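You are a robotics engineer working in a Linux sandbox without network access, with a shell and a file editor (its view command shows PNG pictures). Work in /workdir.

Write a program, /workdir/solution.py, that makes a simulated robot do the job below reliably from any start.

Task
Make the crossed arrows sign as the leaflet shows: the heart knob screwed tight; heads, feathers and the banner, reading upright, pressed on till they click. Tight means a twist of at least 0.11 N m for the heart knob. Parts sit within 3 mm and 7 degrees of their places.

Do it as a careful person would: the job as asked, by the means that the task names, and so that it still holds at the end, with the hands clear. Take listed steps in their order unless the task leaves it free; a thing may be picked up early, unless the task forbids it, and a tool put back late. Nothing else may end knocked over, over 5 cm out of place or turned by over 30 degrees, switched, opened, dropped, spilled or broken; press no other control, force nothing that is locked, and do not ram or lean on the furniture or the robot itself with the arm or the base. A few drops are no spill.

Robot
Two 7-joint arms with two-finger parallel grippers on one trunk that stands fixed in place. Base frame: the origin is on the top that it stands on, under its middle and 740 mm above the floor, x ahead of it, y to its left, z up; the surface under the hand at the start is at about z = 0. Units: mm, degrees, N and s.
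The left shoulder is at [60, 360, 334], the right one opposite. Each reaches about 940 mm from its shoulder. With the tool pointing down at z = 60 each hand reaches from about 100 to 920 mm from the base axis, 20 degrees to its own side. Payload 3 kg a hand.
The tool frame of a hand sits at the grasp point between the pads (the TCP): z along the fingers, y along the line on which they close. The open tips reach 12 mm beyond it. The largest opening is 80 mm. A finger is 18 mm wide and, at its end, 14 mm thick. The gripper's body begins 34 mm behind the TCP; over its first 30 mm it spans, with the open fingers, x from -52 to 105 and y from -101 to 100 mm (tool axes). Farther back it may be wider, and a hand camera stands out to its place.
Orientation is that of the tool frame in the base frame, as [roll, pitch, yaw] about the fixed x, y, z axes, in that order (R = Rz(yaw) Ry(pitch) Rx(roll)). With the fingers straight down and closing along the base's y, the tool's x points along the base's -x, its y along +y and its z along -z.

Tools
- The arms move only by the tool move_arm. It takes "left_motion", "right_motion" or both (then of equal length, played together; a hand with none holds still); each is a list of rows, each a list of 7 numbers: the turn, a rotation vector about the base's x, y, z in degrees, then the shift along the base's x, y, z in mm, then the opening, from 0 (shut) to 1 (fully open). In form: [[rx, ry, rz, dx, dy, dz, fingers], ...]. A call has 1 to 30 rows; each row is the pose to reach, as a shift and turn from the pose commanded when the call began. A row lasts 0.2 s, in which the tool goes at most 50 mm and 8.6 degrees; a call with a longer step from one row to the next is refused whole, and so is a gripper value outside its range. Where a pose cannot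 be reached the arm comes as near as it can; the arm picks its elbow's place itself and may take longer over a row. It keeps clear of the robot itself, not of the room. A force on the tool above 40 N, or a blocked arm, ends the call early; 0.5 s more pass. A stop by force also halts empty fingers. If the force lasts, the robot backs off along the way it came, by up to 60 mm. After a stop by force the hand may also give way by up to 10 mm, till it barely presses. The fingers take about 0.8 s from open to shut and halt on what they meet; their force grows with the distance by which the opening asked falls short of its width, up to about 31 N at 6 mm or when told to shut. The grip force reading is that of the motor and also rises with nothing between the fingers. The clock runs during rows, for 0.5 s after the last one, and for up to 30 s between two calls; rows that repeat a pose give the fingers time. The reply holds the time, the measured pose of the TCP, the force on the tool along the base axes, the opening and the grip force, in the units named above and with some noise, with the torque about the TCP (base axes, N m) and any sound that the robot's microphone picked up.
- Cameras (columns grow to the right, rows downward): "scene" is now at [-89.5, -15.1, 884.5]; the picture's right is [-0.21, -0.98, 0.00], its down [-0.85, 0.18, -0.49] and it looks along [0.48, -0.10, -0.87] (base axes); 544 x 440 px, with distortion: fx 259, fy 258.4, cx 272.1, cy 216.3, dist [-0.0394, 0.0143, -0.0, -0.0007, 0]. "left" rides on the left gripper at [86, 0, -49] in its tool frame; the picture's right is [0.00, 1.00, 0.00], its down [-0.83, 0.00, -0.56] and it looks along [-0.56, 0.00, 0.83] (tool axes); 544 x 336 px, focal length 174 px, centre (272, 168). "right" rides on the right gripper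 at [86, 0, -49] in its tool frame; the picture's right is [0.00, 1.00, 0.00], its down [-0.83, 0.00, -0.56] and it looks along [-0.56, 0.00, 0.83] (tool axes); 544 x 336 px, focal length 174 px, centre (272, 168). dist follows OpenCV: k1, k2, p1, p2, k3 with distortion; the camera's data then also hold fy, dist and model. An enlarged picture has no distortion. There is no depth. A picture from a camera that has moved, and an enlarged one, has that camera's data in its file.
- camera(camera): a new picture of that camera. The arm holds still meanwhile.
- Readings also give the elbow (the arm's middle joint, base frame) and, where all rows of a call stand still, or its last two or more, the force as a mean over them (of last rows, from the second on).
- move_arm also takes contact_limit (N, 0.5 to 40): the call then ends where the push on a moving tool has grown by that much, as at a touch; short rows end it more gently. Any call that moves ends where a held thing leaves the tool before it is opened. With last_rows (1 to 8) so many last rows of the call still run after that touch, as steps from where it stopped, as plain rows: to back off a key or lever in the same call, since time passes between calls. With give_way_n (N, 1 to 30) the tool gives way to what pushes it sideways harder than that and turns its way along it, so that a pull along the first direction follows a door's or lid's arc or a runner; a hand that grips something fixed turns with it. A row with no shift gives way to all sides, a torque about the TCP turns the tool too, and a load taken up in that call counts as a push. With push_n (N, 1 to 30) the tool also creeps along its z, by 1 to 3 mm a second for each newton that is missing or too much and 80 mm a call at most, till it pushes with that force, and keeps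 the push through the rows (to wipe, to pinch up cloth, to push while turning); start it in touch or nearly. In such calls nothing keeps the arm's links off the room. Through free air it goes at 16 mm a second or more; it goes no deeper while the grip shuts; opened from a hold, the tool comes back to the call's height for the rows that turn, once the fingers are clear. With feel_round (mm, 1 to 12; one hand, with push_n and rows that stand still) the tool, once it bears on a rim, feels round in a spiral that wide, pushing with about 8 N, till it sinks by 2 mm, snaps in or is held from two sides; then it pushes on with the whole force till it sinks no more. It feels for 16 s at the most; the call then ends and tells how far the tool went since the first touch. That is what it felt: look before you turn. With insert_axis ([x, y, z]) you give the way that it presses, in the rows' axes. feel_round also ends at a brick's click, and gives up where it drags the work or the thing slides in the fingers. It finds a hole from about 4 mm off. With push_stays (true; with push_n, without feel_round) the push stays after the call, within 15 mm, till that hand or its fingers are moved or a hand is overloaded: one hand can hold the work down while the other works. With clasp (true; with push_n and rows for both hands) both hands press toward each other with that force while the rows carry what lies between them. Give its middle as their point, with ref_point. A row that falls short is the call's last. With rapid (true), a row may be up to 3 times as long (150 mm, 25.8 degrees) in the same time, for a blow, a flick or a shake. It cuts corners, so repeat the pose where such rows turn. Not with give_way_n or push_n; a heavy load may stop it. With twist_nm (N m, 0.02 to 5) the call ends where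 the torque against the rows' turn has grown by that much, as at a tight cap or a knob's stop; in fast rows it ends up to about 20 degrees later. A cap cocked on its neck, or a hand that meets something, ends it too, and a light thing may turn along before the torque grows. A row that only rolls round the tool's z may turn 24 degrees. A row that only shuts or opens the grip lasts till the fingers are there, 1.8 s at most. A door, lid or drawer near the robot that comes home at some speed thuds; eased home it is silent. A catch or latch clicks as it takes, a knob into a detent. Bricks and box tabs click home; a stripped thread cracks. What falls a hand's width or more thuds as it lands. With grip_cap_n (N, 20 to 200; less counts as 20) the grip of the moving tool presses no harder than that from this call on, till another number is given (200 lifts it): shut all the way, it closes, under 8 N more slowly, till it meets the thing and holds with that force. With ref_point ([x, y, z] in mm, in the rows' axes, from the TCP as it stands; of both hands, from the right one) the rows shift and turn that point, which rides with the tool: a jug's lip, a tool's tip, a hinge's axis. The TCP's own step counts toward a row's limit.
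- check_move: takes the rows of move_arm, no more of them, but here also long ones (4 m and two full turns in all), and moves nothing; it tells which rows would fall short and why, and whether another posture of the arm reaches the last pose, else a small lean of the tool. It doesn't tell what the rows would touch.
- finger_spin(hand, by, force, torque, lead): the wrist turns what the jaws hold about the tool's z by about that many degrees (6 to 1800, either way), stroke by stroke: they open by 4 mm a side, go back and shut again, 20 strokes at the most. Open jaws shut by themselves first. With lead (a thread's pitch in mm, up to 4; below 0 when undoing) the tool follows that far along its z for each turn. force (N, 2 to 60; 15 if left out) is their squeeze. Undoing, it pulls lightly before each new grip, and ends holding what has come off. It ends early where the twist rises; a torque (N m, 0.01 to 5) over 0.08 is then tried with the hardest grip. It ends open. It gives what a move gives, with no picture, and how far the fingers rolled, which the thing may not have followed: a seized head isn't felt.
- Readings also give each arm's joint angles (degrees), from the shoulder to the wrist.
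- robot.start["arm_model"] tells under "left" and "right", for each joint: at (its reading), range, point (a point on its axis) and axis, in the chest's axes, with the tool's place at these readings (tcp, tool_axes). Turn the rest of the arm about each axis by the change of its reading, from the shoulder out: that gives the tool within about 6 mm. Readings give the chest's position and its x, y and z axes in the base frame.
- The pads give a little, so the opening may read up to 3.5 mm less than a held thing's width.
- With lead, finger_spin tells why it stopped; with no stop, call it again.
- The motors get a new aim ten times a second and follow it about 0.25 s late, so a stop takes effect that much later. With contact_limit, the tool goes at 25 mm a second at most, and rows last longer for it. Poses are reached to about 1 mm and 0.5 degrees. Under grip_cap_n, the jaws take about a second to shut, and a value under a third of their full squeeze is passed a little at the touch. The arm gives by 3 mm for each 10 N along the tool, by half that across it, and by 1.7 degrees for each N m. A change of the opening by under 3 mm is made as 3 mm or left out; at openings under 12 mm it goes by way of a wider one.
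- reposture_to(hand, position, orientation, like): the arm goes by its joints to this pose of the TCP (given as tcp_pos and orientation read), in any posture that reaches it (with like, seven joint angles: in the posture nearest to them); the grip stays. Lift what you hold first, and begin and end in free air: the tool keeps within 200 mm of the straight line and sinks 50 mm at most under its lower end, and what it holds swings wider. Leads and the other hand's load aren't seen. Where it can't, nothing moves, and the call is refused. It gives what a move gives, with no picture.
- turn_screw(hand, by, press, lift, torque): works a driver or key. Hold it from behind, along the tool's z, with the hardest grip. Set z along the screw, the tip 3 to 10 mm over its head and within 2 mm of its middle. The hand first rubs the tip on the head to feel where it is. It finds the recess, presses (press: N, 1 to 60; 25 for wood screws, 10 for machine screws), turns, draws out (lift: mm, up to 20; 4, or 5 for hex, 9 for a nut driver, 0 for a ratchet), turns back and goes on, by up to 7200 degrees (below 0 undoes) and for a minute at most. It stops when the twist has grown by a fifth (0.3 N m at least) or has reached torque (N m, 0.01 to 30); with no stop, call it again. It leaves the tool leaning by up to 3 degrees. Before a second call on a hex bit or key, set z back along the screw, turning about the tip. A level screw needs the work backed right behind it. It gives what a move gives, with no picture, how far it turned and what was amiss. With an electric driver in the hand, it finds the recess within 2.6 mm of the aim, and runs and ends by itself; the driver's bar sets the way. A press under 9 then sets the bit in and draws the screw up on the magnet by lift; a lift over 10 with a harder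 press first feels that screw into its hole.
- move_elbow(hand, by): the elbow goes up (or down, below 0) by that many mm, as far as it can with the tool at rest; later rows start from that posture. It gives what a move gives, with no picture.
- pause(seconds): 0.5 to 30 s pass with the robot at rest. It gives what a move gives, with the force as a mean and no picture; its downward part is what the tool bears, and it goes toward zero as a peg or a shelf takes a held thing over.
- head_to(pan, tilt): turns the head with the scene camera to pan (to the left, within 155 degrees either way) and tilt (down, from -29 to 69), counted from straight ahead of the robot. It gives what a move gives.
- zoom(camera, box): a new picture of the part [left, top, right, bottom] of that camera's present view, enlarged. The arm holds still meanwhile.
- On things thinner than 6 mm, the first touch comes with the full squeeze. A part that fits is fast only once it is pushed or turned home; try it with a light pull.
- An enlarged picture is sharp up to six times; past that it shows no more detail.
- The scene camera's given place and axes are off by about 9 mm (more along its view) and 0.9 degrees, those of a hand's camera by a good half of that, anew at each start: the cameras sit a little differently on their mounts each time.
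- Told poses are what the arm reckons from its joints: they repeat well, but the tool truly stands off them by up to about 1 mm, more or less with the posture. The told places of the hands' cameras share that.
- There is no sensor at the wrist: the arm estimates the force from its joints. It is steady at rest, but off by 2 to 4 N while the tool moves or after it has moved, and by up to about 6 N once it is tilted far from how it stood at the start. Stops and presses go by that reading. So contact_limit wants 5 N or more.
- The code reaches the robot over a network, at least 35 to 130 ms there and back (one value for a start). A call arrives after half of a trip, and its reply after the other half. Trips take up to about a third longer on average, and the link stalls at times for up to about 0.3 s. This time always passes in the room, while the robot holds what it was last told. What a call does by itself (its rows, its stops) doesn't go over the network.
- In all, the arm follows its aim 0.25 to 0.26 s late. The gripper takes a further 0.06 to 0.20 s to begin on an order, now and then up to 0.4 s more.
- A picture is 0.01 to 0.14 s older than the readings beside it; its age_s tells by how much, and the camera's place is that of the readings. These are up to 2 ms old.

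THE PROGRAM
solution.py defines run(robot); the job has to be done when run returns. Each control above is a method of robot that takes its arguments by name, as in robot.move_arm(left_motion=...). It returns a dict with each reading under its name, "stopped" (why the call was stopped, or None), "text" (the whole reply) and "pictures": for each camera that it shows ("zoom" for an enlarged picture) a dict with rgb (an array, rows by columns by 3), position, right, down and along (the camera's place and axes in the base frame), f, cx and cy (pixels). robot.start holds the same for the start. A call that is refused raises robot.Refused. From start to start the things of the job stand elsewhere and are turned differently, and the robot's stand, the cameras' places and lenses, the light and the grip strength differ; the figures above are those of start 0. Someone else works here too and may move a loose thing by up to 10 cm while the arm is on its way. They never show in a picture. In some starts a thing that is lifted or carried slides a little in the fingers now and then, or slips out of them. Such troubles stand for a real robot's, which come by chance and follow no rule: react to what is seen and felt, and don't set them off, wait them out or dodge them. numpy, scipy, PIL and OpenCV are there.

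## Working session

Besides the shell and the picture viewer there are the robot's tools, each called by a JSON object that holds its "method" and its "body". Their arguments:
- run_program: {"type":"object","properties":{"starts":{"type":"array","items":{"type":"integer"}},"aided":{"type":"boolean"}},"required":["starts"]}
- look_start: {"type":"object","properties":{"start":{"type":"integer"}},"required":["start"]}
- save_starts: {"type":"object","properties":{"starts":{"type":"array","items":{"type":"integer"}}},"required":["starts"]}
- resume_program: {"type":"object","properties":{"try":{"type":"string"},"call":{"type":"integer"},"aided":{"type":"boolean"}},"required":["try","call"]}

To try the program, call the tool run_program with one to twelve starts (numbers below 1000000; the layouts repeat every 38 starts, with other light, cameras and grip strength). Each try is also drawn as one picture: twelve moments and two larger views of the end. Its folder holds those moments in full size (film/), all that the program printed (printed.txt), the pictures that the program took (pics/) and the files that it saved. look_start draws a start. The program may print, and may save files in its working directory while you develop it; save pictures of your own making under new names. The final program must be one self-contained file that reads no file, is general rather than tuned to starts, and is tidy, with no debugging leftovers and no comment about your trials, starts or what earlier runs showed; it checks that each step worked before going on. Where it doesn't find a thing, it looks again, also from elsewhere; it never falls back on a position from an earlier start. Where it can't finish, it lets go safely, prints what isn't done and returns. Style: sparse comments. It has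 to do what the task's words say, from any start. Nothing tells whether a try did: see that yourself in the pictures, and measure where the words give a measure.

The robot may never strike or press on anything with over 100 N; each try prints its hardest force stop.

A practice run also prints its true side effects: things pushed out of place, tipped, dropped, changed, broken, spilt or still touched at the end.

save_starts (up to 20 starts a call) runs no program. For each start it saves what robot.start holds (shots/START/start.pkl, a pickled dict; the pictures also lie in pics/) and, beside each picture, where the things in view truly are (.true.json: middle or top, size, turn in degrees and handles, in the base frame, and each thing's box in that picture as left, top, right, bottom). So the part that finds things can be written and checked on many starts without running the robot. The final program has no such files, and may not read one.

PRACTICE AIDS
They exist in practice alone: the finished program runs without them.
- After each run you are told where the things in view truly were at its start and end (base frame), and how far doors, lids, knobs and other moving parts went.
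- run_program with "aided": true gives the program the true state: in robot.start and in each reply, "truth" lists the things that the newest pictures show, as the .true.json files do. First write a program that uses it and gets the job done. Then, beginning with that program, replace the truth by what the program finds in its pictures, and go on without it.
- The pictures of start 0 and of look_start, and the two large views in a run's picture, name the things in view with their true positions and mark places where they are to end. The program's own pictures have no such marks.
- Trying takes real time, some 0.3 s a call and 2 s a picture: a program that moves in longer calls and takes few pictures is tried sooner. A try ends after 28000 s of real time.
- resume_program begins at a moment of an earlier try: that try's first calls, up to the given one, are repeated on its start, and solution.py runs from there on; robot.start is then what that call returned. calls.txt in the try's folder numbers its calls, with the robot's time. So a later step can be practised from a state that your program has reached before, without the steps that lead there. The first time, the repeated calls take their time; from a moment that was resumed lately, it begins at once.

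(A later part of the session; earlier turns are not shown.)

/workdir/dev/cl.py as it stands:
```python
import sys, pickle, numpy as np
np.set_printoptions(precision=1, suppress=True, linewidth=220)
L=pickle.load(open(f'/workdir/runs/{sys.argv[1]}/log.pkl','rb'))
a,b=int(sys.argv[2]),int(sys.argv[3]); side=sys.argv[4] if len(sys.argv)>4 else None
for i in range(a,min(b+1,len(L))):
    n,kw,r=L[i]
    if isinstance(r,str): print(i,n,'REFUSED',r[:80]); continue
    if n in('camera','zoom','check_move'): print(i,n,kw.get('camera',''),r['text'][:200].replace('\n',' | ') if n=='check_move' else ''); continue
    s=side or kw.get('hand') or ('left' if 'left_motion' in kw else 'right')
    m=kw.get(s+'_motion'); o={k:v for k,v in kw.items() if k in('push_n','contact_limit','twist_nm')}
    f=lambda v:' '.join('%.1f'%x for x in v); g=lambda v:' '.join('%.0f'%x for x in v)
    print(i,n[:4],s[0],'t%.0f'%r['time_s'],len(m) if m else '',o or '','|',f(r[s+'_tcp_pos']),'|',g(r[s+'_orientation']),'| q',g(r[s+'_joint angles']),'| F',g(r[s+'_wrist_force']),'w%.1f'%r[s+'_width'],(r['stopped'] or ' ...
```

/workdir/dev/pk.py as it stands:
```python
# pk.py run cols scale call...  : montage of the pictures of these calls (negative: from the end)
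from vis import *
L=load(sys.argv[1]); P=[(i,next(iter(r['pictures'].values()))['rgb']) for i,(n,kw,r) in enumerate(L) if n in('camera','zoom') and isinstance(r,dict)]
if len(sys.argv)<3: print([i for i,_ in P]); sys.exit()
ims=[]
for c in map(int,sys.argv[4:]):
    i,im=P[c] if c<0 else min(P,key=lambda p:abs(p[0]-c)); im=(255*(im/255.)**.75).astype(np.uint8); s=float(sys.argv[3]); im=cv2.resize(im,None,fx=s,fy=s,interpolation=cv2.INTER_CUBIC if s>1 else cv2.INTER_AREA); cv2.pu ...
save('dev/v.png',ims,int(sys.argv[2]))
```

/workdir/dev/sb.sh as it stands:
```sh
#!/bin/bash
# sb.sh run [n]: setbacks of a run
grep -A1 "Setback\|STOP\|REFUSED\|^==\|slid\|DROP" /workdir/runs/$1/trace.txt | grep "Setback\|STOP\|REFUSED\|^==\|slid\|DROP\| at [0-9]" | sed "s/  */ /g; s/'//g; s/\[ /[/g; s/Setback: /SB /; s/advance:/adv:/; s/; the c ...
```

```bash
cd /workdir; cat dev/src/c_fit.py dev/src/d_find.py; cat dev/dbg.py; cat dev/rp.py; cat dev/t48.py
```

```text
# ---------------------------------------------------------------- pictures

class View:
    """An undistorted picture with its camera; hand holds the tool's pose and opening, for hiding fingers."""

    def __init__(self, picture, table=None, mount=np.eye(4), hand=None):
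        self.rgb, self.f, self.hand = np.asarray(picture['rgb'], np.float32), picture['f'], hand
        self.centre = np.array([picture['cx'], picture['cy']]) - 0.5
        self.size = np.array(self.rgb.shape[1::-1])
        if 'dist' in picture:
            K = np.array([[self.f, 0, self.centre[0]], [0, picture['fy'], self.centre[1]], [0, 0, 1]])
            plain = K.copy()
            plain[1, 1] = self.f
            self.rgb = cv2.undistort(self.rgb, K, np.asarray(picture['dist'], float), None, plain)
        self.told = np.eye(4)
        self.told[:3, :3] = Rotation.from_matrix(np.c_[picture['right'], picture['down'], picture['along']]).as_matrix()
        self.told[:3, 3] = picture['position']
        self.table, self.materials = table_tone(self) if table is None else table, None
        self.place(mount)

    def place(self, mount):
        self.pose = self.told @ mount
        self.eye = self.pose[:3, 3]

    def depth(self, points):
        return (points - self.eye) @ self.pose[:3, 2]

    def project(self, points):
        local = (points - self.eye) @ self.pose[:3, :3]
        return self.centre + self.f * local[..., :2] / np.maximum(local[..., 2:], 1)

    def shows(self, pixels, margin=1):
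        return ((pixels >= margin) & (pixels <= self.size - 1 - margin)).all(-1)

    def behind_fingers(self, points):
        if self.hand is None:
            return np.zeros(points.shape[:-1], bool)
        to_tool, half = inv(self.hand[0]), self.hand[1] / 2
        eye = apply(to_tool, self.eye)
        ray = apply(to_tool, points) - eye
        hidden = ray[..., 2] < 0.2 * -ray[..., 0]
        for x in (11, 0, -11):
            t = (x - eye[0]) / np.minimum(ray[..., 0], -1e-6)
            y, z = np.abs(eye[1] + t * ray[..., 1]), eye[2] + t * ray[..., 2]
            back = np.maximum(0, -z)
            hidden |= (t < 1) & (z < 13.5) & (y > half - 1.5 + 0.5 * np.maximum(0, back - 14)) & (y < half + 18 + back)
        return hidden

    def hidden(self, points, things):
        hidden = self.behind_fingers(points)
        for shape, T in things:
            start, eye = apply(inv(T), points), apply(inv(T), self.eye)
            ray = unit(eye - start)
            ray[np.abs(ray) < 1e-6] = 1e-6
            spans = (np.array([[*shape.low, 0], [*shape.high, shape.height]])[:, None] - start) / ray
            near, far = np.maximum(spans.min(0).max(1), 0.6), spans.max(0).min(1)
            steps = near[:, None] + (far - near)[:, None] * np.linspace(0, 1, 28) ** 1.5
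            hidden |= (far > near) & shape.contains(start[:, None] + steps[..., None] * ray[:, None]).any(1)
        return hidden


def edge_peaks(view, pixels, normals, span, keep=5):
    """The strongest colour steps along each normal: offsets in pixels, and strengths from 0 to 1."""
    stride = max(0.5, span / 24)
    offsets = np.arange(-np.ceil(span / stride) - 2, np.ceil(span / stride) + 3) * stride
    image = cv2.GaussianBlur(view.rgb, (0, 0), max(0.7, stride))
    profile = 0
    for side in (-2, 0, 2):
        at = (pixels + side * stride * normals[:, ::-1] * (1, -1))[:, None] + offsets[:, None] * normals[:, None]
        profile = profile + cv2.remap(image, at.astype(np.float32), None, cv2.INTER_CUBIC, borderMode=cv2.BORDER_REPLICATE) / 3
    step = norm(profile[:, 2:] - profile[:, :-2], axis=2) / (profile[:, 1:-1].mean(2) + 40)
    a, b, c = step[:, :-2], step[:, 1:-1], step[:, 2:]
    where = offsets[2:-2] + stride * 0.5 * ((a - c) / np.minimum(a - 2 * b + c, -1e-9)).clip(-1, 1)
    floor = 2.5 * np.percentile(step, 15)
    strength = np.where((b >= a) & (b > c), np.maximum(b - floor, 0), 0)
    best = np.argsort(-strength, 1)[:, :keep]
    strength = np.take_along_axis(strength, best, 1)
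    return np.take_along_axis(where, best, 1), strength / (strength + 0.05)


def measure_edges(shape, T, views, others, reach):
    """Per visible edge sample: how it shifts with the pose, the steps near it and a pixel's size (all in mm).

    Also whether it is sure to show, which a crease between two faces of one colour is not.
    """
    found = []
    for view in views:
        local, tangents = shape.edges(apply(inv(T), view.eye))
        points = apply(T, local)
        pixels = view.project(points)
        along = view.project(apply(T, local + 0.1 * tangents)) - pixels
        pixel = np.maximum(view.depth(points), 1) / view.f
        use = view.shows(pixels, 3) & (norm(along, axis=1) * pixel > 0.025)
        use[use] = ~view.hidden(points[use], [(shape, T), *others])
        if use.sum() < 5:
            continue
        ray = points[use] - view.eye
        aside = unit(np.cross(ray, tangents[use] @ T[:3, :3].T)) * np.maximum(0.7, pixel[use, None])
        behind = [view.hidden(view.eye + 1.5 * (ray + side * aside), [(shape, T)]) for side in (1, -1)]
        sure = (np.flatnonzero(use) >= shape.slab_edges) | ~(behind[0] & behind[1])
        local, pixels, pixel = local[use], pixels[use], pixel[use]
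        normals = unit(along[use])[:, ::-1] * (1, -1)
        slopes = [((view.project(apply(T @ twist(d), local)) - pixels) * normals).sum(1) * pixel * 100 for d in np.eye(6) / 100]
        where, strength = edge_peaks(view, pixels, normals, max(3, reach / np.median(pixel)))
        found.append((np.transpose(slopes), where * pixel[:, None], strength, pixel, sure))
    if not found:
        return None
    return [np.concatenate(column) for column in zip(*found)]


def fit(shape, T, views, spread, others=(), reach=5.0):
    """Moves the shape onto the pictures' edges. spread: the doubt per axis of the first guess (0 fixes it).

    Returns the pose and the share of visible edges that the pictures bear out, in the worse of two directions.
    """
    spread = np.array(spread, float)
    free, guess, score = spread > 0, T, 0.0
    for turn, span in enumerate(s for s in (reach, 3.0, 1.5, 0.8) if s <= reach):
        edges = measure_edges(shape, T, views, others, 1.5 * span)
        if edges is None:
            return guess, 0.0
        slopes, where, strength, pixel, sure = edges
        bearing, slopes, so_far = slopes[:, :2] ** 2 * sure[:, None], slopes[:, free], untwist(inv(guess) @ T)[free]
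        d, widths = np.zeros(free.sum()), np.geomspace(span / 2, span / 5, 6)
        if turn == 0 and reach >= 3:
            grid = np.linspace(-span, span, 11)
            trials = np.zeros((11 ** 3, 6))
            trials[:, [0, 1, 5]] = np.array(list(itertools.product(grid, repeat=3))) * (1, 1, 57 / shape.radius)
            trials, thin = trials[:, free], slice(None, None, max(1, len(where) // 250))
            miss = ((trials @ slopes[thin].T)[..., None] - where[thin]) / (span / 5 + pixel[thin, None] / 2)
            d = trials[(strength[thin] * np.exp(-miss ** 2 / 2)).max(2).sum(1).argmax()]
            widths = np.geomspace(span / 4, span / 6, 6)
        for width in widths:
            miss = (where - (slopes @ d)[:, None]) / np.maximum(width, 0.6 * pixel)[:, None]
            odds = strength * np.exp(-miss ** 2 / 2)
            aim = (odds * where).sum(1) / (odds.sum(1) + 1e-9)
            weight = odds.sum(1) / (odds.sum(1) + 0.15) / (0.3 ** 2 + pixel ** 2)
            prior = spread[free] ** -2.0
            d = np.linalg.solve(slopes.T * weight @ slopes + np.diag(prior), slopes.T * weight @ aim - prior * so_far)
        move = np.zeros(6)
        move[free] = d
        T = T @ twist(move)
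        near = np.abs(where - (slopes @ d)[:, None]) < np.maximum(0.55, 1.1 * pixel)[:, None]
        score = (((strength > 0.15) & near).any(1) @ bearing / np.maximum(bearing.sum(0), 12)).min()
    return T, score




# ---------------------------------------------------------------- finding things

TABLE, WHITE, BLACK, BROWN, RED, PINK = range(6)


def tones(rgb):
    """Per pixel: redness, blueness and brightness, all as logarithms."""
    logs = np.log(cv2.GaussianBlur(rgb, (0, 0), 0.8).clip(0, 255) + 8)
    return np.dstack([logs[..., 0] - logs[..., 1], logs[..., 2] - logs[..., 1], logs.mean(2)])


def table_tone(view):
    """The greenest of the common colours in a whole picture."""
    lit = tones(view.rgb)[::2, ::2].reshape(-1, 3)
    lit = lit[lit[:, 2] > 3.9]
    counts, reds, blues = np.histogram2d(lit[:, 0], lit[:, 1], np.arange(-0.6, 0.6, 0.01))
    counts = ndimage.gaussian_filter(counts, 2)
    peaks = np.argwhere((counts == ndimage.maximum_filter(counts, 7)) & (counts >= 0.08 * counts.max()))
    i, j = peaks[peaks.sum(1).argmin()]
    return np.median(lit[norm(lit[:, :2] - (reds[i], blues[j]), axis=1) < 0.04], 0)


def materials(view):
    """Per pixel, how far it looks like each material, from 0 to 1. Colours count against the table's."""
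    red, blue, bright = np.moveaxis(tones(view.rgb) - view.table, -1, 0)

    def over(value, limit, soft):
        return np.clip((value - limit) / soft / 2 + 0.5, 0, 1)

    return np.dstack([over(-np.hypot(red, blue), -0.06, 0.02) * over(bright, -1.1, 0.2),
                      over(red + blue, 0.085, 0.03) * over(-red, -0.2, 0.04) * over(blue, 0.01, 0.02) * over(bright, -0.25, 0.15),
                      over(-red, -0.42, 0.08) * over(-bright, 0.7, 0.15) * over(red + blue, 0.07, 0.05),
                      over(red, 0.38, 0.08) * over(-red, -1.05, 0.1) * over(-blue, -0.02, 0.06),
                      over(red, 0.9, 0.12) * over(blue, 0.05, 0.08),
                      over(red, 0.3, 0.06) * over(-red, -0.95, 0.1) * over(blue, 0.1, 0.05)]).astype(np.float32)


def sample(views, points, steep=0.35):
    """The materials at these points, from the last view that shows each; and which of them are shown."""
    found, seen = np.zeros((*points.shape[:-1], 6), np.float32), np.zeros(points.shape[:-1], bool)
    for view in views:
        if view.materials is None:
            view.materials = materials(view)
        pixels = view.project(points)
        shown = view.shows(pixels) & (unit(view.eye - points)[..., 2] > steep) & (view.depth(points) > 20)
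        shown[shown] = ~view.behind_fingers(points[shown])
        columns, rows = np.round(pixels[shown]).astype(int).T
        found[shown] = view.materials[rows, columns]
        seen |= shown
    return found, seen


def lattice(low, high, cell, z=0.0):
    x, y = np.meshgrid(*[np.arange(a, b + cell / 2, cell) for a, b in zip(low, high)], indexing='ij')
    return np.dstack([x, y, np.full(x.shape, z)])


def mean_under(image, weights):
    return cv2.filter2D(image, -1, np.float32(weights), borderType=cv2.BORDER_CONSTANT)


def sightings(shape, colour, views, low, high, z=0.0, count=4):
    """The likeliest poses of a shape by its patch of colour, with how well each matches."""
    cell = 5.0 if shape is SIGN else 2.5
    thick = max(z1 for _, _, z1 in shape.slabs)
    points = lattice(low, high, cell, z + (thick - 5 if shape is KNOB else thick / 2))
    found, seen = sample(views, points)
    patch, ground = found[..., colour], found[..., TABLE] + (z > 0) * found[..., PINK]
    gap = 3 + 0.3 * min(thick, 14)
    half = cell * np.ceil((shape.radius + gap + 8) / cell)
    around = lattice((-half, -half), (half, half), cell)
    turns = [0] if shape is SIGN else np.arange(0, 180, 3) if shape in SHAFTS else np.arange(0, 360, 10)
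    scores = []
    for yaw in turns:
        inside = shape.height_at(apply(frame(yaw=-yaw), around)) > 0
        away = ndimage.distance_transform_edt(~inside) * cell
        ring = (away > gap) & (away < gap + 7)
        own = mean_under(patch, inside / inside.sum() - 1.5 * ring / ring.sum())
        own /= mean_under(np.float32(seen), inside / inside.sum()).clip(0.5 if shape is SIGN else 0.75)
        scores.append(own * (2 * mean_under(ground, ring / ring.sum())).clip(0, 1))
    best, turn = np.max(scores, 0), np.argmax(scores, 0)
    peaks = np.argwhere((best == ndimage.maximum_filter(best, int(50 / cell))) & (best > 0.3))
    peaks = sorted(map(tuple, peaks), key=lambda peak: -best[peak])[:count]
    return [(frame(*points[peak][:2], z, turns[turn[peak]]), best[peak]) for peak in peaks]


def sign_turn(T, views, mounted, yaws=(0, 360)):
    """Turns a centred sign pose so that its pegs and what is mounted on it lie where they are seen."""
    turns = np.array([T @ frame(yaw=yaw) for yaw in np.arange(*yaws, 1.5)])

    def materials_at(points):
        return sample(views, np.einsum('nij,kj->nki', turns[:, :3, :3], points) + T[:3, 3])

    pegs = [(x + dx, y + dy, 22.5) for x, y, *_ in SIGN.pegs[:-1] for dx, dy in arc(0, 0, 1.5, n=5)]
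    found, seen = materials_at(np.array(pegs))
    evidence = 6 * np.where(seen, 1 - found[..., PINK], 0.4).mean(1)
    for shape, colour, seat in mounted:
        found, seen = materials_at(apply(seat, shape.surface(4)))
        evidence += 3 * np.where(seen, found[..., colour], 0.4).mean(1)
    return turns[ndimage.uniform_filter1d(evidence, 3, mode='wrap').argmax()]


def shaft_ends(T, views, colour):
    """Slides and turns a shaft's pose along its line so that its red stripes and its ends lie where they are seen."""
    points = lattice((-180, -4), (180, 4), 1, 14)
    found, seen = sample(views, apply(T, points))
    red = np.where(seen, found[..., RED] + found[..., PINK], 0.15).mean(1)
    body = np.where(seen, found[..., colour], 0.5).mean(1)

    def evidence(shift, way):
        x = way * (points[:, 0, 0] - shift)
        return 2 * red[np.abs(x + 38.6) < 6].mean() + body[np.abs(np.abs(x) - 92) < 7].mean() - body[np.abs(np.abs(x) - 110) < 7].mean()

    shift, way = max(itertools.product(range(-60, 61), (1, -1)), key=lambda option: evidence(*option))
    return T @ frame(shift, yaw=90 - 90 * way)


def lettering(T, view):
    """Above 0 where the banner reads upright in this pose, below where upside down, and about 0 with no words."""
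    pixels = view.project(apply(T, lattice((-23, -7), (23, 7), 0.5, 10))).astype(np.float32)
    ink = cv2.remap(view.rgb.mean(2), pixels, None, cv2.INTER_LINEAR)
    x, y = np.moveaxis(lattice((-23, -7), (23, 7), 0.5)[..., :2], -1, 0)
    dark = (np.abs(x + 7.3) < 1.1) & (np.abs(y) < 3) | (np.abs(y - 3.8) < 0.9) & (np.abs(x + 8) < 11)
    return (ink[::-1, ::-1][dark].mean() - ink[dark].mean()) / (ink.mean() + 5)


# ---- debugging hooks (development only)
import pickle as _pk, time as _tm, traceback as _tb
LOG = []; QUIET = False
class Spy:
    def __init__(s, robot):
        s._r = robot; s.start = robot.start; s.Refused = robot.Refused; s.truth = {t['name']: t for t in robot.start.get('truth', [])}; s.n = 0
        LOG.append(('start', {}, robot.start))
    def __getattr__(s, name):
        def f(**kw):
            s.n += 1
            try: r = getattr(s._r, name)(**kw)
            except s.Refused as e:
                LOG.append((name, kw, str(e))); QUIET or print('   REFUSED', s.n, name, np.round(kw.get('position', 0)), np.round(kw.get('like', 0)), str(e)[:150]); raise
            LOG.append((name, kw, r))
            for t in r.get('truth', []): s.truth[t['name']] = t
            if r.get('stopped') and not any(k in kw for k in ('twist_nm', 'contact_limit')): print('   STOP', s.n, name, r['stopped'][:150])
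            for k in r:
                if any(w in k for w in ('sound', 'hear', 'mic')): print('   SOUND', s.n, k, r[k])
            for line in r.get('text', '').splitlines():
                if any(w in line.lower() for w in ('click', 'thud', 'crack', 'sound', 'heard')): print('   TEXT', s.n, line[:160])
            return r
        return f
def dump():
    out = []
    for n, kw, r in LOG:
        if isinstance(r, dict) and r.get('pictures'):
            r = dict(r, pictures={k: dict(p, rgb=cv2.imencode('.png', np.asarray(p['rgb']))[1]) for k, p in r['pictures'].items()})
        out.append((n, kw, r))
    _pk.dump(out, open('log.pkl', 'wb'))
np.set_printoptions(precision=1, suppress=True, linewidth=200)
def xyz(T): return np.r_[T[:3,3],Rotation.from_matrix(T[:3,:3]).as_euler('xyz',degrees=True)]
FITS = []; _SHAPES = [SIGN, *SHAFTS, HEAD, FEATHER, BANNER, KNOB]
_vi = View.__init__
def _init(s, *a, **k): _vi(s, *a, **k); s.call = len(LOG) - 1
View.__init__ = _init
_fit = fit
def fit(shape, T, views, spread, others=(), reach=5.0):
    out = _fit(shape, T, views, spread, others, reach)
    FITS.append((len(LOG) - 1, _SHAPES.index(shape), T, [(v.call, v.pose, v.hand, v.table) for v in views], spread, [(_SHAPES.index(s), P) for s, P in others], reach, *out))
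    return out
_dump = dump
def dump(): _dump(); _pk.dump(FITS, open('fits.pkl', 'wb'))
# rp.py: job=upto(run, call): replays a run's own build up to a call
import sys,os,pickle,cv2,numpy as np,runpy,io,contextlib
class Halt(BaseException): pass
def upto(run,call):
    L=pickle.load(open(f'/workdir/runs/{run}/log.pkl','rb'))
    for n,kw,r in L:
        if isinstance(r,dict):
            for p in (r.get('pictures') or {}).values(): p['rgb']=cv2.imdecode(p['rgb'],1)
    class Robot:
        class Refused(Exception): pass
        start=L[0][2]; i=0
        def __getattr__(s,name):
            def f(**kw):
                s.i+=1; n,k,r=L[s.i]
                if s.i==call: raise Halt()
                assert n==name,('diverged',s.i,n,name)
                if isinstance(r,str): raise s.Refused(r)
                return r
            return f
    g={}; exec(compile(open(f'/workdir/runs/{run}/solution.py').read(),'solution.py','exec'),g)
    job=g["Job"](g["Spy"](Robot())); tb=None
    try:
        with contextlib.redirect_stdout(io.StringIO()): job.work()
    except Halt as h: tb=h.__traceback__
    frames={}
    while tb: frames[tb.tb_frame.f_code.co_name]=tb.tb_frame.f_locals; tb=tb.tb_next
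    return job,g,L,frames
from rp import *
run,call,idx=sys.argv[1],int(sys.argv[2]),int(sys.argv[3])
job,g,L,fr=upto(run,call)
np.set_printoptions(precision=1,suppress=True,linewidth=200)
xyz=g['xyz']; room=job.room; p=job.parts[idx]
print(xyz(job.sign.pose),xyz(p.pose),p.seen_closely,'wall',room.wall)
print(room.foot[::12].astype(int))
seats=job.seat_costs(p,p.goal()); print({(a.side,i):round(c,1) for (a,i),c in seats.items()})
print([(round(c,1),a.side,i,p.grips[i].tilt) for c,a,i in job.any_grasps(p,p.pose,8)])
im=np.dstack([room.table*120]*3).astype(np.uint8)
for j,f in enumerate(room.foot): im[min(int((f+40)/4),im.shape[0]-1),j]=(0,0,255)
i,j=room.cells(*p.pose[:2,3]); cv2.circle(im,(int(j),int(i)),3,(0,255,0),1)
cv2.imwrite("v.png",cv2.resize(im[::-1,::-1],None,fx=2,fy=2,interpolation=0))
pickle.dump((room.table,room.foot,room.wall,job.sign.pose,[q.pose for q in job.parts],[a.parked for a in job.arms]),open(f'/tmp/st_{run}.pkl','wb'))
import itertools
for c,a,i in job.any_grasps(p,p.pose,3):
    print(i,xyz(p.pose@p.grips[i].pose),job.haul(p,p.pose,a,i,g['frame'](300,-600)),[xyz(x)[[0,1,5]] for x in itertools.islice(job.spots(p,a,p.grips[i],p.pose,seats),2)],[xyz(x)[[0,1,5]] for x in itertools.islice(job.spots(p,a,p.grips[i],p.pose),2)])
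```

```bash
cd /workdir; cat runs/033_start110/trace.txt | cut -c1-170 | tail -60; ls runs/033_start110; cd dev; time python3 t48.py 033_start110 9999 1
```

```text
   saw brown feather [ 138.6 -609.5   -1.5    0.3    0.1  -22.8] 0.76 0.97
== white shaft call 15
   saw sign [ 289.9 -348.7    0.9    0.4   -0.4  139.1] 0.93 0.97
   saw sign [ 296.2 -358.4    0.7    0.4    0.6  138.9] 0.86 0.98
   saw sign [ 292.4 -345.8    1.1   -0.    -0.5  139.1] 0.91 0.97
   mount left [ 2.3 -2.7 -2.6  0.6  0.2 -0.1] 0.27
   saw white shaft [282.9 -79.6   0.    0.    0.  176.6] 0.77 0.99
      fit white shaft [-0.   0.3  0.5 -0.  -0.   0. ] 0.96
   grip white shaft left 0 15.3 [ 0.   0.5  0.3 -0.   0.1  0.1] [ 1.1  0.5 -1.1] [  59.   30.    2.  134.   -4.   16. -120.]
      fit sign [-0.  -0.4 -0.3  0.   0.  -0.1] 0.93
      held [ 0.3 -0.8  0.4  0.1 -0.5  0.2] 0.99
      fit sign [-0.1  0.  -0.2 -0.   0.   0. ] 0.85
    off [ 0.6 -0.6 19.4  0.1 -0.6  0. ]
      held [ 0.4 -1.2  0.2 -0.1 -0.5  0.2] 0.98
      fit sign [-0.2  0.1 -0.1 -0.   0.   0. ] 0.73
    off [ 0.1 -0.2  0.2  0.1 -0.1 -0. ]
    short 0.41 [ 0.7  1.1 -0.5] [ 0.5  0.1  0.1  0.  -0.4  0. ] 63.7
    push [-0.4  4.4  6.6] [ 0.5  0.2  0.1  0.  -0.4  0. ]
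      fit sign [ 0.5 -0.  -0.   0.  -0.   0. ] 0.95
      fit white shaft [-1.   0.4  0.7  0.1 -0.  -0.1] 0.91
== brown shaft call 77
   saw sign [ 294.1 -354.8    0.2    0.     0.1  138.7] 0.76 0.95
   saw sign [ 292.7 -351.5    1.1    0.1    0.1  138.7] 0.79 0.88
   saw sign [ 296.8 -355.1    0.2   -0.     0.   138.6] 0.67 0.92
   mount right [-2.7 -2.4 -0.1 -0.2  0.  -0.2] 0.82
   saw sign [ 292.4 -353.     0.8    0.1    0.2  138.8] 0.86 0.87
   saw sign [ 293.5 -354.     0.5    0.     0.2  138.7] 0.79 0.89
   mount right [-3.2 -2.5  0.1 -0.2  0.1 -0.3] 0.69
   saw brown shaft [ 505.8 -522.4    0.     0.     0.    91.5] 0.82 0.93
Setback: the brown shaft is out of reach.
      at 103 ['advance:1861', 'nudge:1484']
Setback: the brown shaft is out of reach.
      at 103 ['advance:1861', 'nudge:1484']
Setback: the brown shaft is out of reach.
      at 103 ['advance:1861', 'nudge:1484']
Setback: the brown shaft is out of reach.
      at 103 ['advance:1861', 'nudge:1484']
Setback: the brown shaft is out of reach.
      at 103 ['advance:1861', 'nudge:1484']
Setback: the brown shaft is out of reach.
      at 103 ['advance:1861', 'nudge:1484']
Setback: the brown shaft is out of reach.
      at 103 ['advance:1861', 'nudge:1484']
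Setback: the brown shaft is out of reach.
      at 103 ['advance:1861', 'nudge:1484']
Setback: the brown shaft is out of reach.
      at 103 ['advance:1861', 'nudge:1484']
Setback: the brown shaft is out of reach.
      at 103 ['advance:1861', 'nudge:1484']
Setback: the brown shaft is out of reach.
      at 103 ['advance:1861', 'nudge:1484']
Setback: the brown shaft is out of reach.
      at 103 ['advance:1861', 'nudge:1484']
Not done: brown shaft, heart knob, white head, brown head, white feather, brown feather, banner.
calls.txt
film
film.png
fits.pkl
log.pkl
pics
printed.txt
solution.py
trace.txt
[ 295.5 -352.8    0.     0.     0.   139. ] [ 505.8 -522.4    0.     0.     0.    91.5] True wall 711.0
[710 710 710 710 710 710 746 746 746 512 511 510 509 538 538 538 538 538 538 710 710 710 710 710 710 710 506 506 506 510 510 510 510 510 510]
{('right', 0): np.float64(2.0), ('right', 7): np.float64(2.0), ('right', 14): np.float64(1.9), ('right', 21): np.float64(2.0), ('right', 28): np.float64(1.9), ('right', 35): np.float64(1.9), ('right', 42): np.float64(1.9), ('right', 49): np.float64(1.9), ('left', 0): np.float64(2.0), ('left', 7): np.float64(1.9), ('left', 14): np.float64(5.4), ('left', 21): np.float64(5.3), ('left', 28): np.float64(1.1), ('left', 35): np.float64(1.0), ('left', 42): inf, ('left', 49): inf}
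[]
real	3m10.034s
user	3m12.742s
sys	0m0.616s
```

View /workdir/dev/v.png

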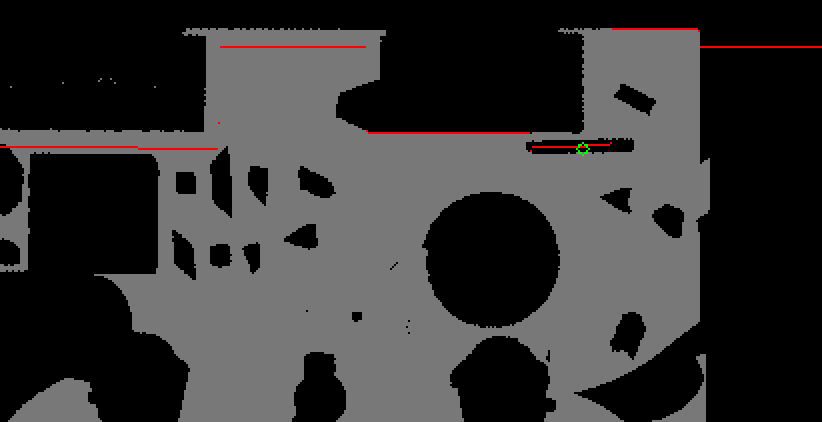

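```bash
cd /workdir; ls runs/033_start110/pics | tail; python3 dev/pk.py 033_start110 2 1 101 102; cp dev/v.png dev/v2.png; python3 dev/cl.py 033_start110 96 104
```

```text
115_zoom.json
115_zoom.png
116_zoom.json
116_zoom.png
117_right.json
117_right.png
119_right.json
119_right.png
120_zoom.json
120_zoom.png
96 repo r t150   | 422.6 -427.7 210.2 | 180 -0 -30 | q 51 -42 -66 156 -48 55 -125 | F 1 -1 -0 w80.0  
97 camera right 
98 zoom right 
99 zoom right 
100 camera right 
101 repo r t153   | 494.1 -541.9 189.7 | 180 0 -150 | q -8 0 -15 142 0 38 -53 | F 1 1 0 w80.0  
102 camera right 
103 zoom right 
104 repo r t188   | 269.3 -835.4 329.9 | -180 -0 -66 | q -50 -5 -16 124 -1 60 -179 | F 2 -1 1 w80.0  
```

```bash
cd /workdir; for s in 104 94 78 98; do echo "== $s"; dev/sb.sh 033_start$s 12; done; cat dev/t57.py; grep -h "turned\|twist " runs/033_start*/trace.txt | cut -c1-150; grep -h "    turn " runs/033_start98/trace.txt | cut -c1-110 | head -12
```

```text
== 104

== white shaft call 16
SB the right arm cannot move that way. at 48 [adv:1877, attach:1620, line_up:1576, rise:839, go:831, glide:806, inch:810, follow:827]
== brown shaft call 125
== heart knob call 171
== white head call 364
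== brown head call 416
STOP 458 repo stopped (right hand): the force on the tool passed its limit at 49 N ; the commanded pose is now the measured on
STOP 461 repo stopped (right hand): the force on the tool passed its limit at 60 N ; the commanded pose is now the measured on
== white feather call 472
== brown feather call 535
== banner call 577

== 94

== white shaft call 12
== brown shaft call 93
== heart knob call 132
SB the right arm cannot move that way. at 341 [adv:1877, attach:1628, screw:1765, let_go:1542, rise:839, go:831, glide:806, inch:810, follow:827]
== white head call 370
== brown head call 454
== white feather call 496
== brown feather call 551
== banner call 600
== heart knob call 658

== 78

== white shaft call 16
== brown shaft call 70
== heart knob call 174
== white head call 369
== brown head call 415
SB the right arm cannot move that way. at 472 [adv:1877, attach:1632, let_go:1542, rise:839, go:833, glide:806, inch:810, follow:827]
== white feather call 472
== brown feather call 517
== banner call 596
== heart knob call 697

== 98

== white shaft call 12
== brown shaft call 113
== heart knob call 152
== white head call 381
== brown head call 421
REFUSED 423 repo [341. 272. 104.] [-105. 22. 106. 171. -55. 26. -100.] 
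REFUSED 428 repo [339. 271. 96.] [-99. 22. 100. 170. -59. 25. -97.] 
REFUSED 429 repo [339. 271. 96.] [-107. 15. 110. 172. -47. 20. -105.] 
REFUSED 431 repo [334. 268. 81.] [-89. 20. 89. 170. -64. 22. -93.] 
REFUSED 432 repo [334. 268. 81.] [-91. 14. 93. 171. -56. 17. -99.] 
REFUSED 433 repo [334. 268. 81.] [-95. 10. 99. 172. -47. 14. -105.] 

exec(open('rp.py').read().replace("    job=g[","    def boom(self,step,*a):\n        try: step(*a)\n        except g['Trouble'] as e:\n            if 'cannot move' in str(e) and self.robot.n>=call0: raise Halt().with_traceback(e.__traceback__)\n            return False\n        return True\n    g['Job'].attempt=boom\n    job=g["))
run,call0=sys.argv[1],int(sys.argv[2])
job,g,L,fr=upto(run,10**6)
globals().update({k:v for k,v in g.items() if not k.startswith('__')})
f=fr['follow']; a=f['self']; print(run,a.side,a.joints,xyz(a.pose),f['stride'],np.round(a.chain.clearances(a.joints[None],a.obstacle())).ravel(),L[job.robot.n][0],L[job.robot.n][2]['text'][:200] if L[job.robot.n][0]=='check_move' else '')
for T in f['poses'][:6]:
    q=a.chain.solve(T,3)
    if not len(q): print(xyz(T),'no ik'); continue
    d=strides(q,a.joints)[:,0]; j=d.argmin(); ok=a.chain.strain(q,a.obstacle())<np.inf
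    print(xyz(T)[:3],'nearest',round(d[j]),q[j].round(),np.round(a.chain.clearances(q[j:j+1],a.obstacle())).ravel(),'nearest ok',d[ok].min().round() if ok.any() else None)
    twist [44. 53. 63.] [-3.5 -1.5 17.9] 42.4
   turned 150 150 True knob 1.7 -> 11.1
   turned -150.09978191385505 0 True knob 11.7 -> 10.2
    twist [49. 38. 58.] [-5.   0.8 14.3] 42.2
   turned -120 -120 True knob 2.1 -> 0.6
   turned 119.50004354140117 0 True knob 0.6 -> 5.9
    twist [54. 44. 53.] [-0.5  0.5  6. ] 42.5
    twist [12. -1.] [ 0.  -2.1 10.8] 42.6
    twist [49. 54. 55.] [0.9 0.9 9.1] 42.9
    twist [61. 65. 75.] [-2.4  2.7 11.2] 42.9
    twist [67. 72. 56.] [-1.7 -0.3 10.2] 42.9
    twist [58. 37. 28.] [-2.1  0.1 10.5] 42.4
   turned 60 60 True knob -0.3 -> 2.2
   turned -59.90004363173114 0 True knob 2.0 -> 0.9
    turn 7 [12. 17. 15. 11. 14.  9.  8.  1.] [-3.5  3.3  7.7] [  -5.   30.   45.  137.  -49.   29. -191.]
    turn 7 [19. 13. 14. 12. 16. 10.  5.  9.] [-1.4  3.6  8.2] [  -3.   30.   43.  138.  -47.   28. -192.]
    turn 7 [21. 14. 16.  4. 16.  9. 19. 15.] [-1.8  4.   9.3] [  -3.   29.   44.  139.  -46.   27. -192.]
    turn 6 [11. 12. 11. 19. 12. 18. 17.] [ 0.  -0.3  8.1] [  -2.   28.   42.  139.  -46.   27. -192.]
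    turn 7 [15. 14. 12. 19. 19.  6.  7. 11.] [0.3 4.9 9.1] [  -2.   29.   42.  137.  -45.   27. -194.]
    turn 7 [22. 16. 19. 15. 16. 18.  3. 15.] [-6.2  4.   9.1] [  -3.   30.   43.  137.  -46.   28. -193.]
    turn 7 [ 9. 20. 15. 15. 14. 11. 16. 11.] [0.8 0.5 8.7] [  -1.   28.   42.  139.  -44.   26. -193.]
    turn 6 [18. -1. 18. 14. 13. 14.  5.] [-1.2  2.2  8.6] [   1.   27.   40.  139.  -43.   26. -194.]
    turn 7 [-1. 18. 14. 13. 14.  5. 14. 60.] [-0.3  0.2  5.7] [ 24.  22.  20. 140. -21.  21.  20.]
```

```bash
cd /workdir; cat runs/033_start94/printed.txt | tail -20 | cut -c1-250; ls runs/033_start94/film; cat dev/sb.sh dev/tr.sh
```

```text
Not done: heart knob. setbacks 1 calls 703 cpu 100
00_0s.png
01_33s.png
02_80s.png
03_104s.png
04_153s.png
05_199s.png
06_280s.png
07_350s.png
08_486s.png
09_601s.png
10_786s.png
11_845s.png
#!/bin/bash
# sb.sh run [n]: setbacks of a run
grep -A1 "Setback\|STOP\|REFUSED\|^==\|slid\|DROP" /workdir/runs/$1/trace.txt | grep "Setback\|STOP\|REFUSED\|^==\|slid\|DROP\| at [0-9]" | sed "s/  */ /g; s/'//g; s/\[ /[/g; s/Setback: /SB /; s/advance:/adv:/; s/; the commanded pose is now the measured one//; s/(the readings are from after the stop)//; s/it found no way there; nothing moved//; s/reposture_to/repo/" | awk '/^ at /{printf "%s",$0; next}{printf "\n%s",$0}' | cut -c1-210 | uniq -c | sed 's/^ *1 //; s/^ *//' | head -${2:-30}; echo
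#!/bin/bash
# tr.sh run from-pattern [n] [drop-pattern]: compact trace
sed -n "/$2/,\$p" /workdir/runs/$1/trace.txt | grep -v "TEXT\|${4:-ZZZ}" | sed "s/  */ /g; s/\[ /[/g; s/'//g; s/attempt:[0-9]*, //; s/advance:/adv:/" | cut -c1-170 | uniq -c | sed 's/^ *1 //; s/^ *//' | head -${3:-40}
```

View /workdir/runs/033_start94/film.png

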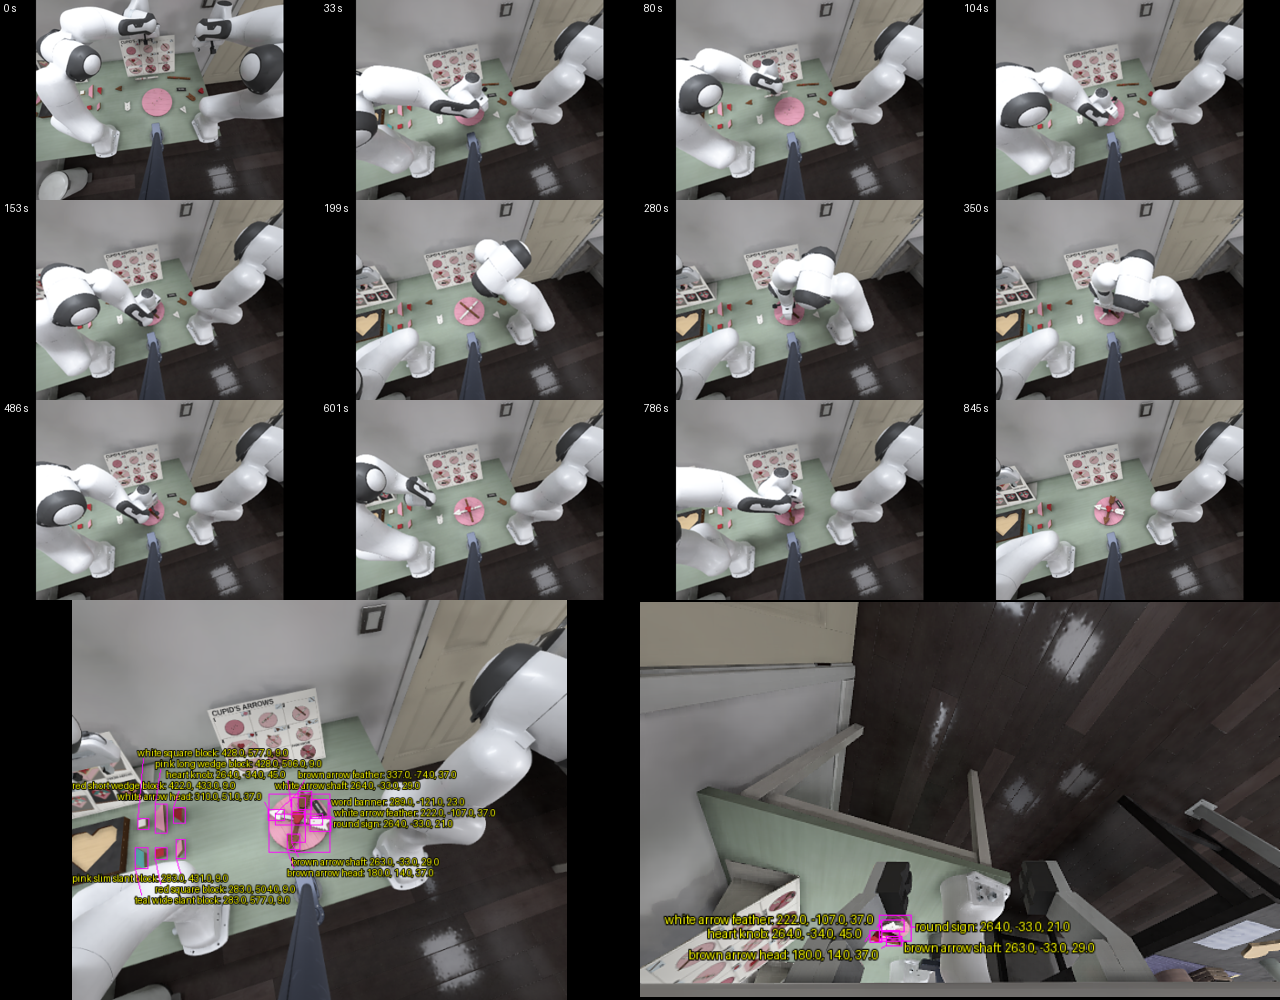

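```bash
cd /workdir/dev; python3 t57.py 033_start94 300 | cut -c1-220
```

```text
<function run at 0x7f6c135e1ee0> right [  87.9   30.1  -37.5  127.9 -145.1  -32.2   87.2] [258.2 -32.8  79.2 180.    0.  -63.3] 20.0 [ 41. 217. 102.] check_move right hand would fall short: row 2, 3 (row 2: joint 5, 6 at
[258.5 -33.1  87.7] nearest 8 [  84.   28.  -32.  127. -153.  -32.   95.] [ 37. 221. 111.] nearest ok 8.0
[258.5 -33.1 104.7] nearest 78 [145. -40. -98. 153. -68.  43. -12.] [ 48. 229. 128.] nearest ok 78.0
[258.5 -33.1 121.7] nearest 80 [141. -41. -93. 154. -66.  46. -13.] [ 49. 236. 145.] nearest ok 80.0
[258.5 -33.1 138.7] nearest 82 [138. -44. -88. 154. -64.  50. -14.] [ 52. 244. 162.] nearest ok 82.0
[258.5 -33.1 147.2] nearest 83 [136. -43. -86. 154. -62.  51. -15.] [ 55. 248. 170.] nearest ok 83.0
```

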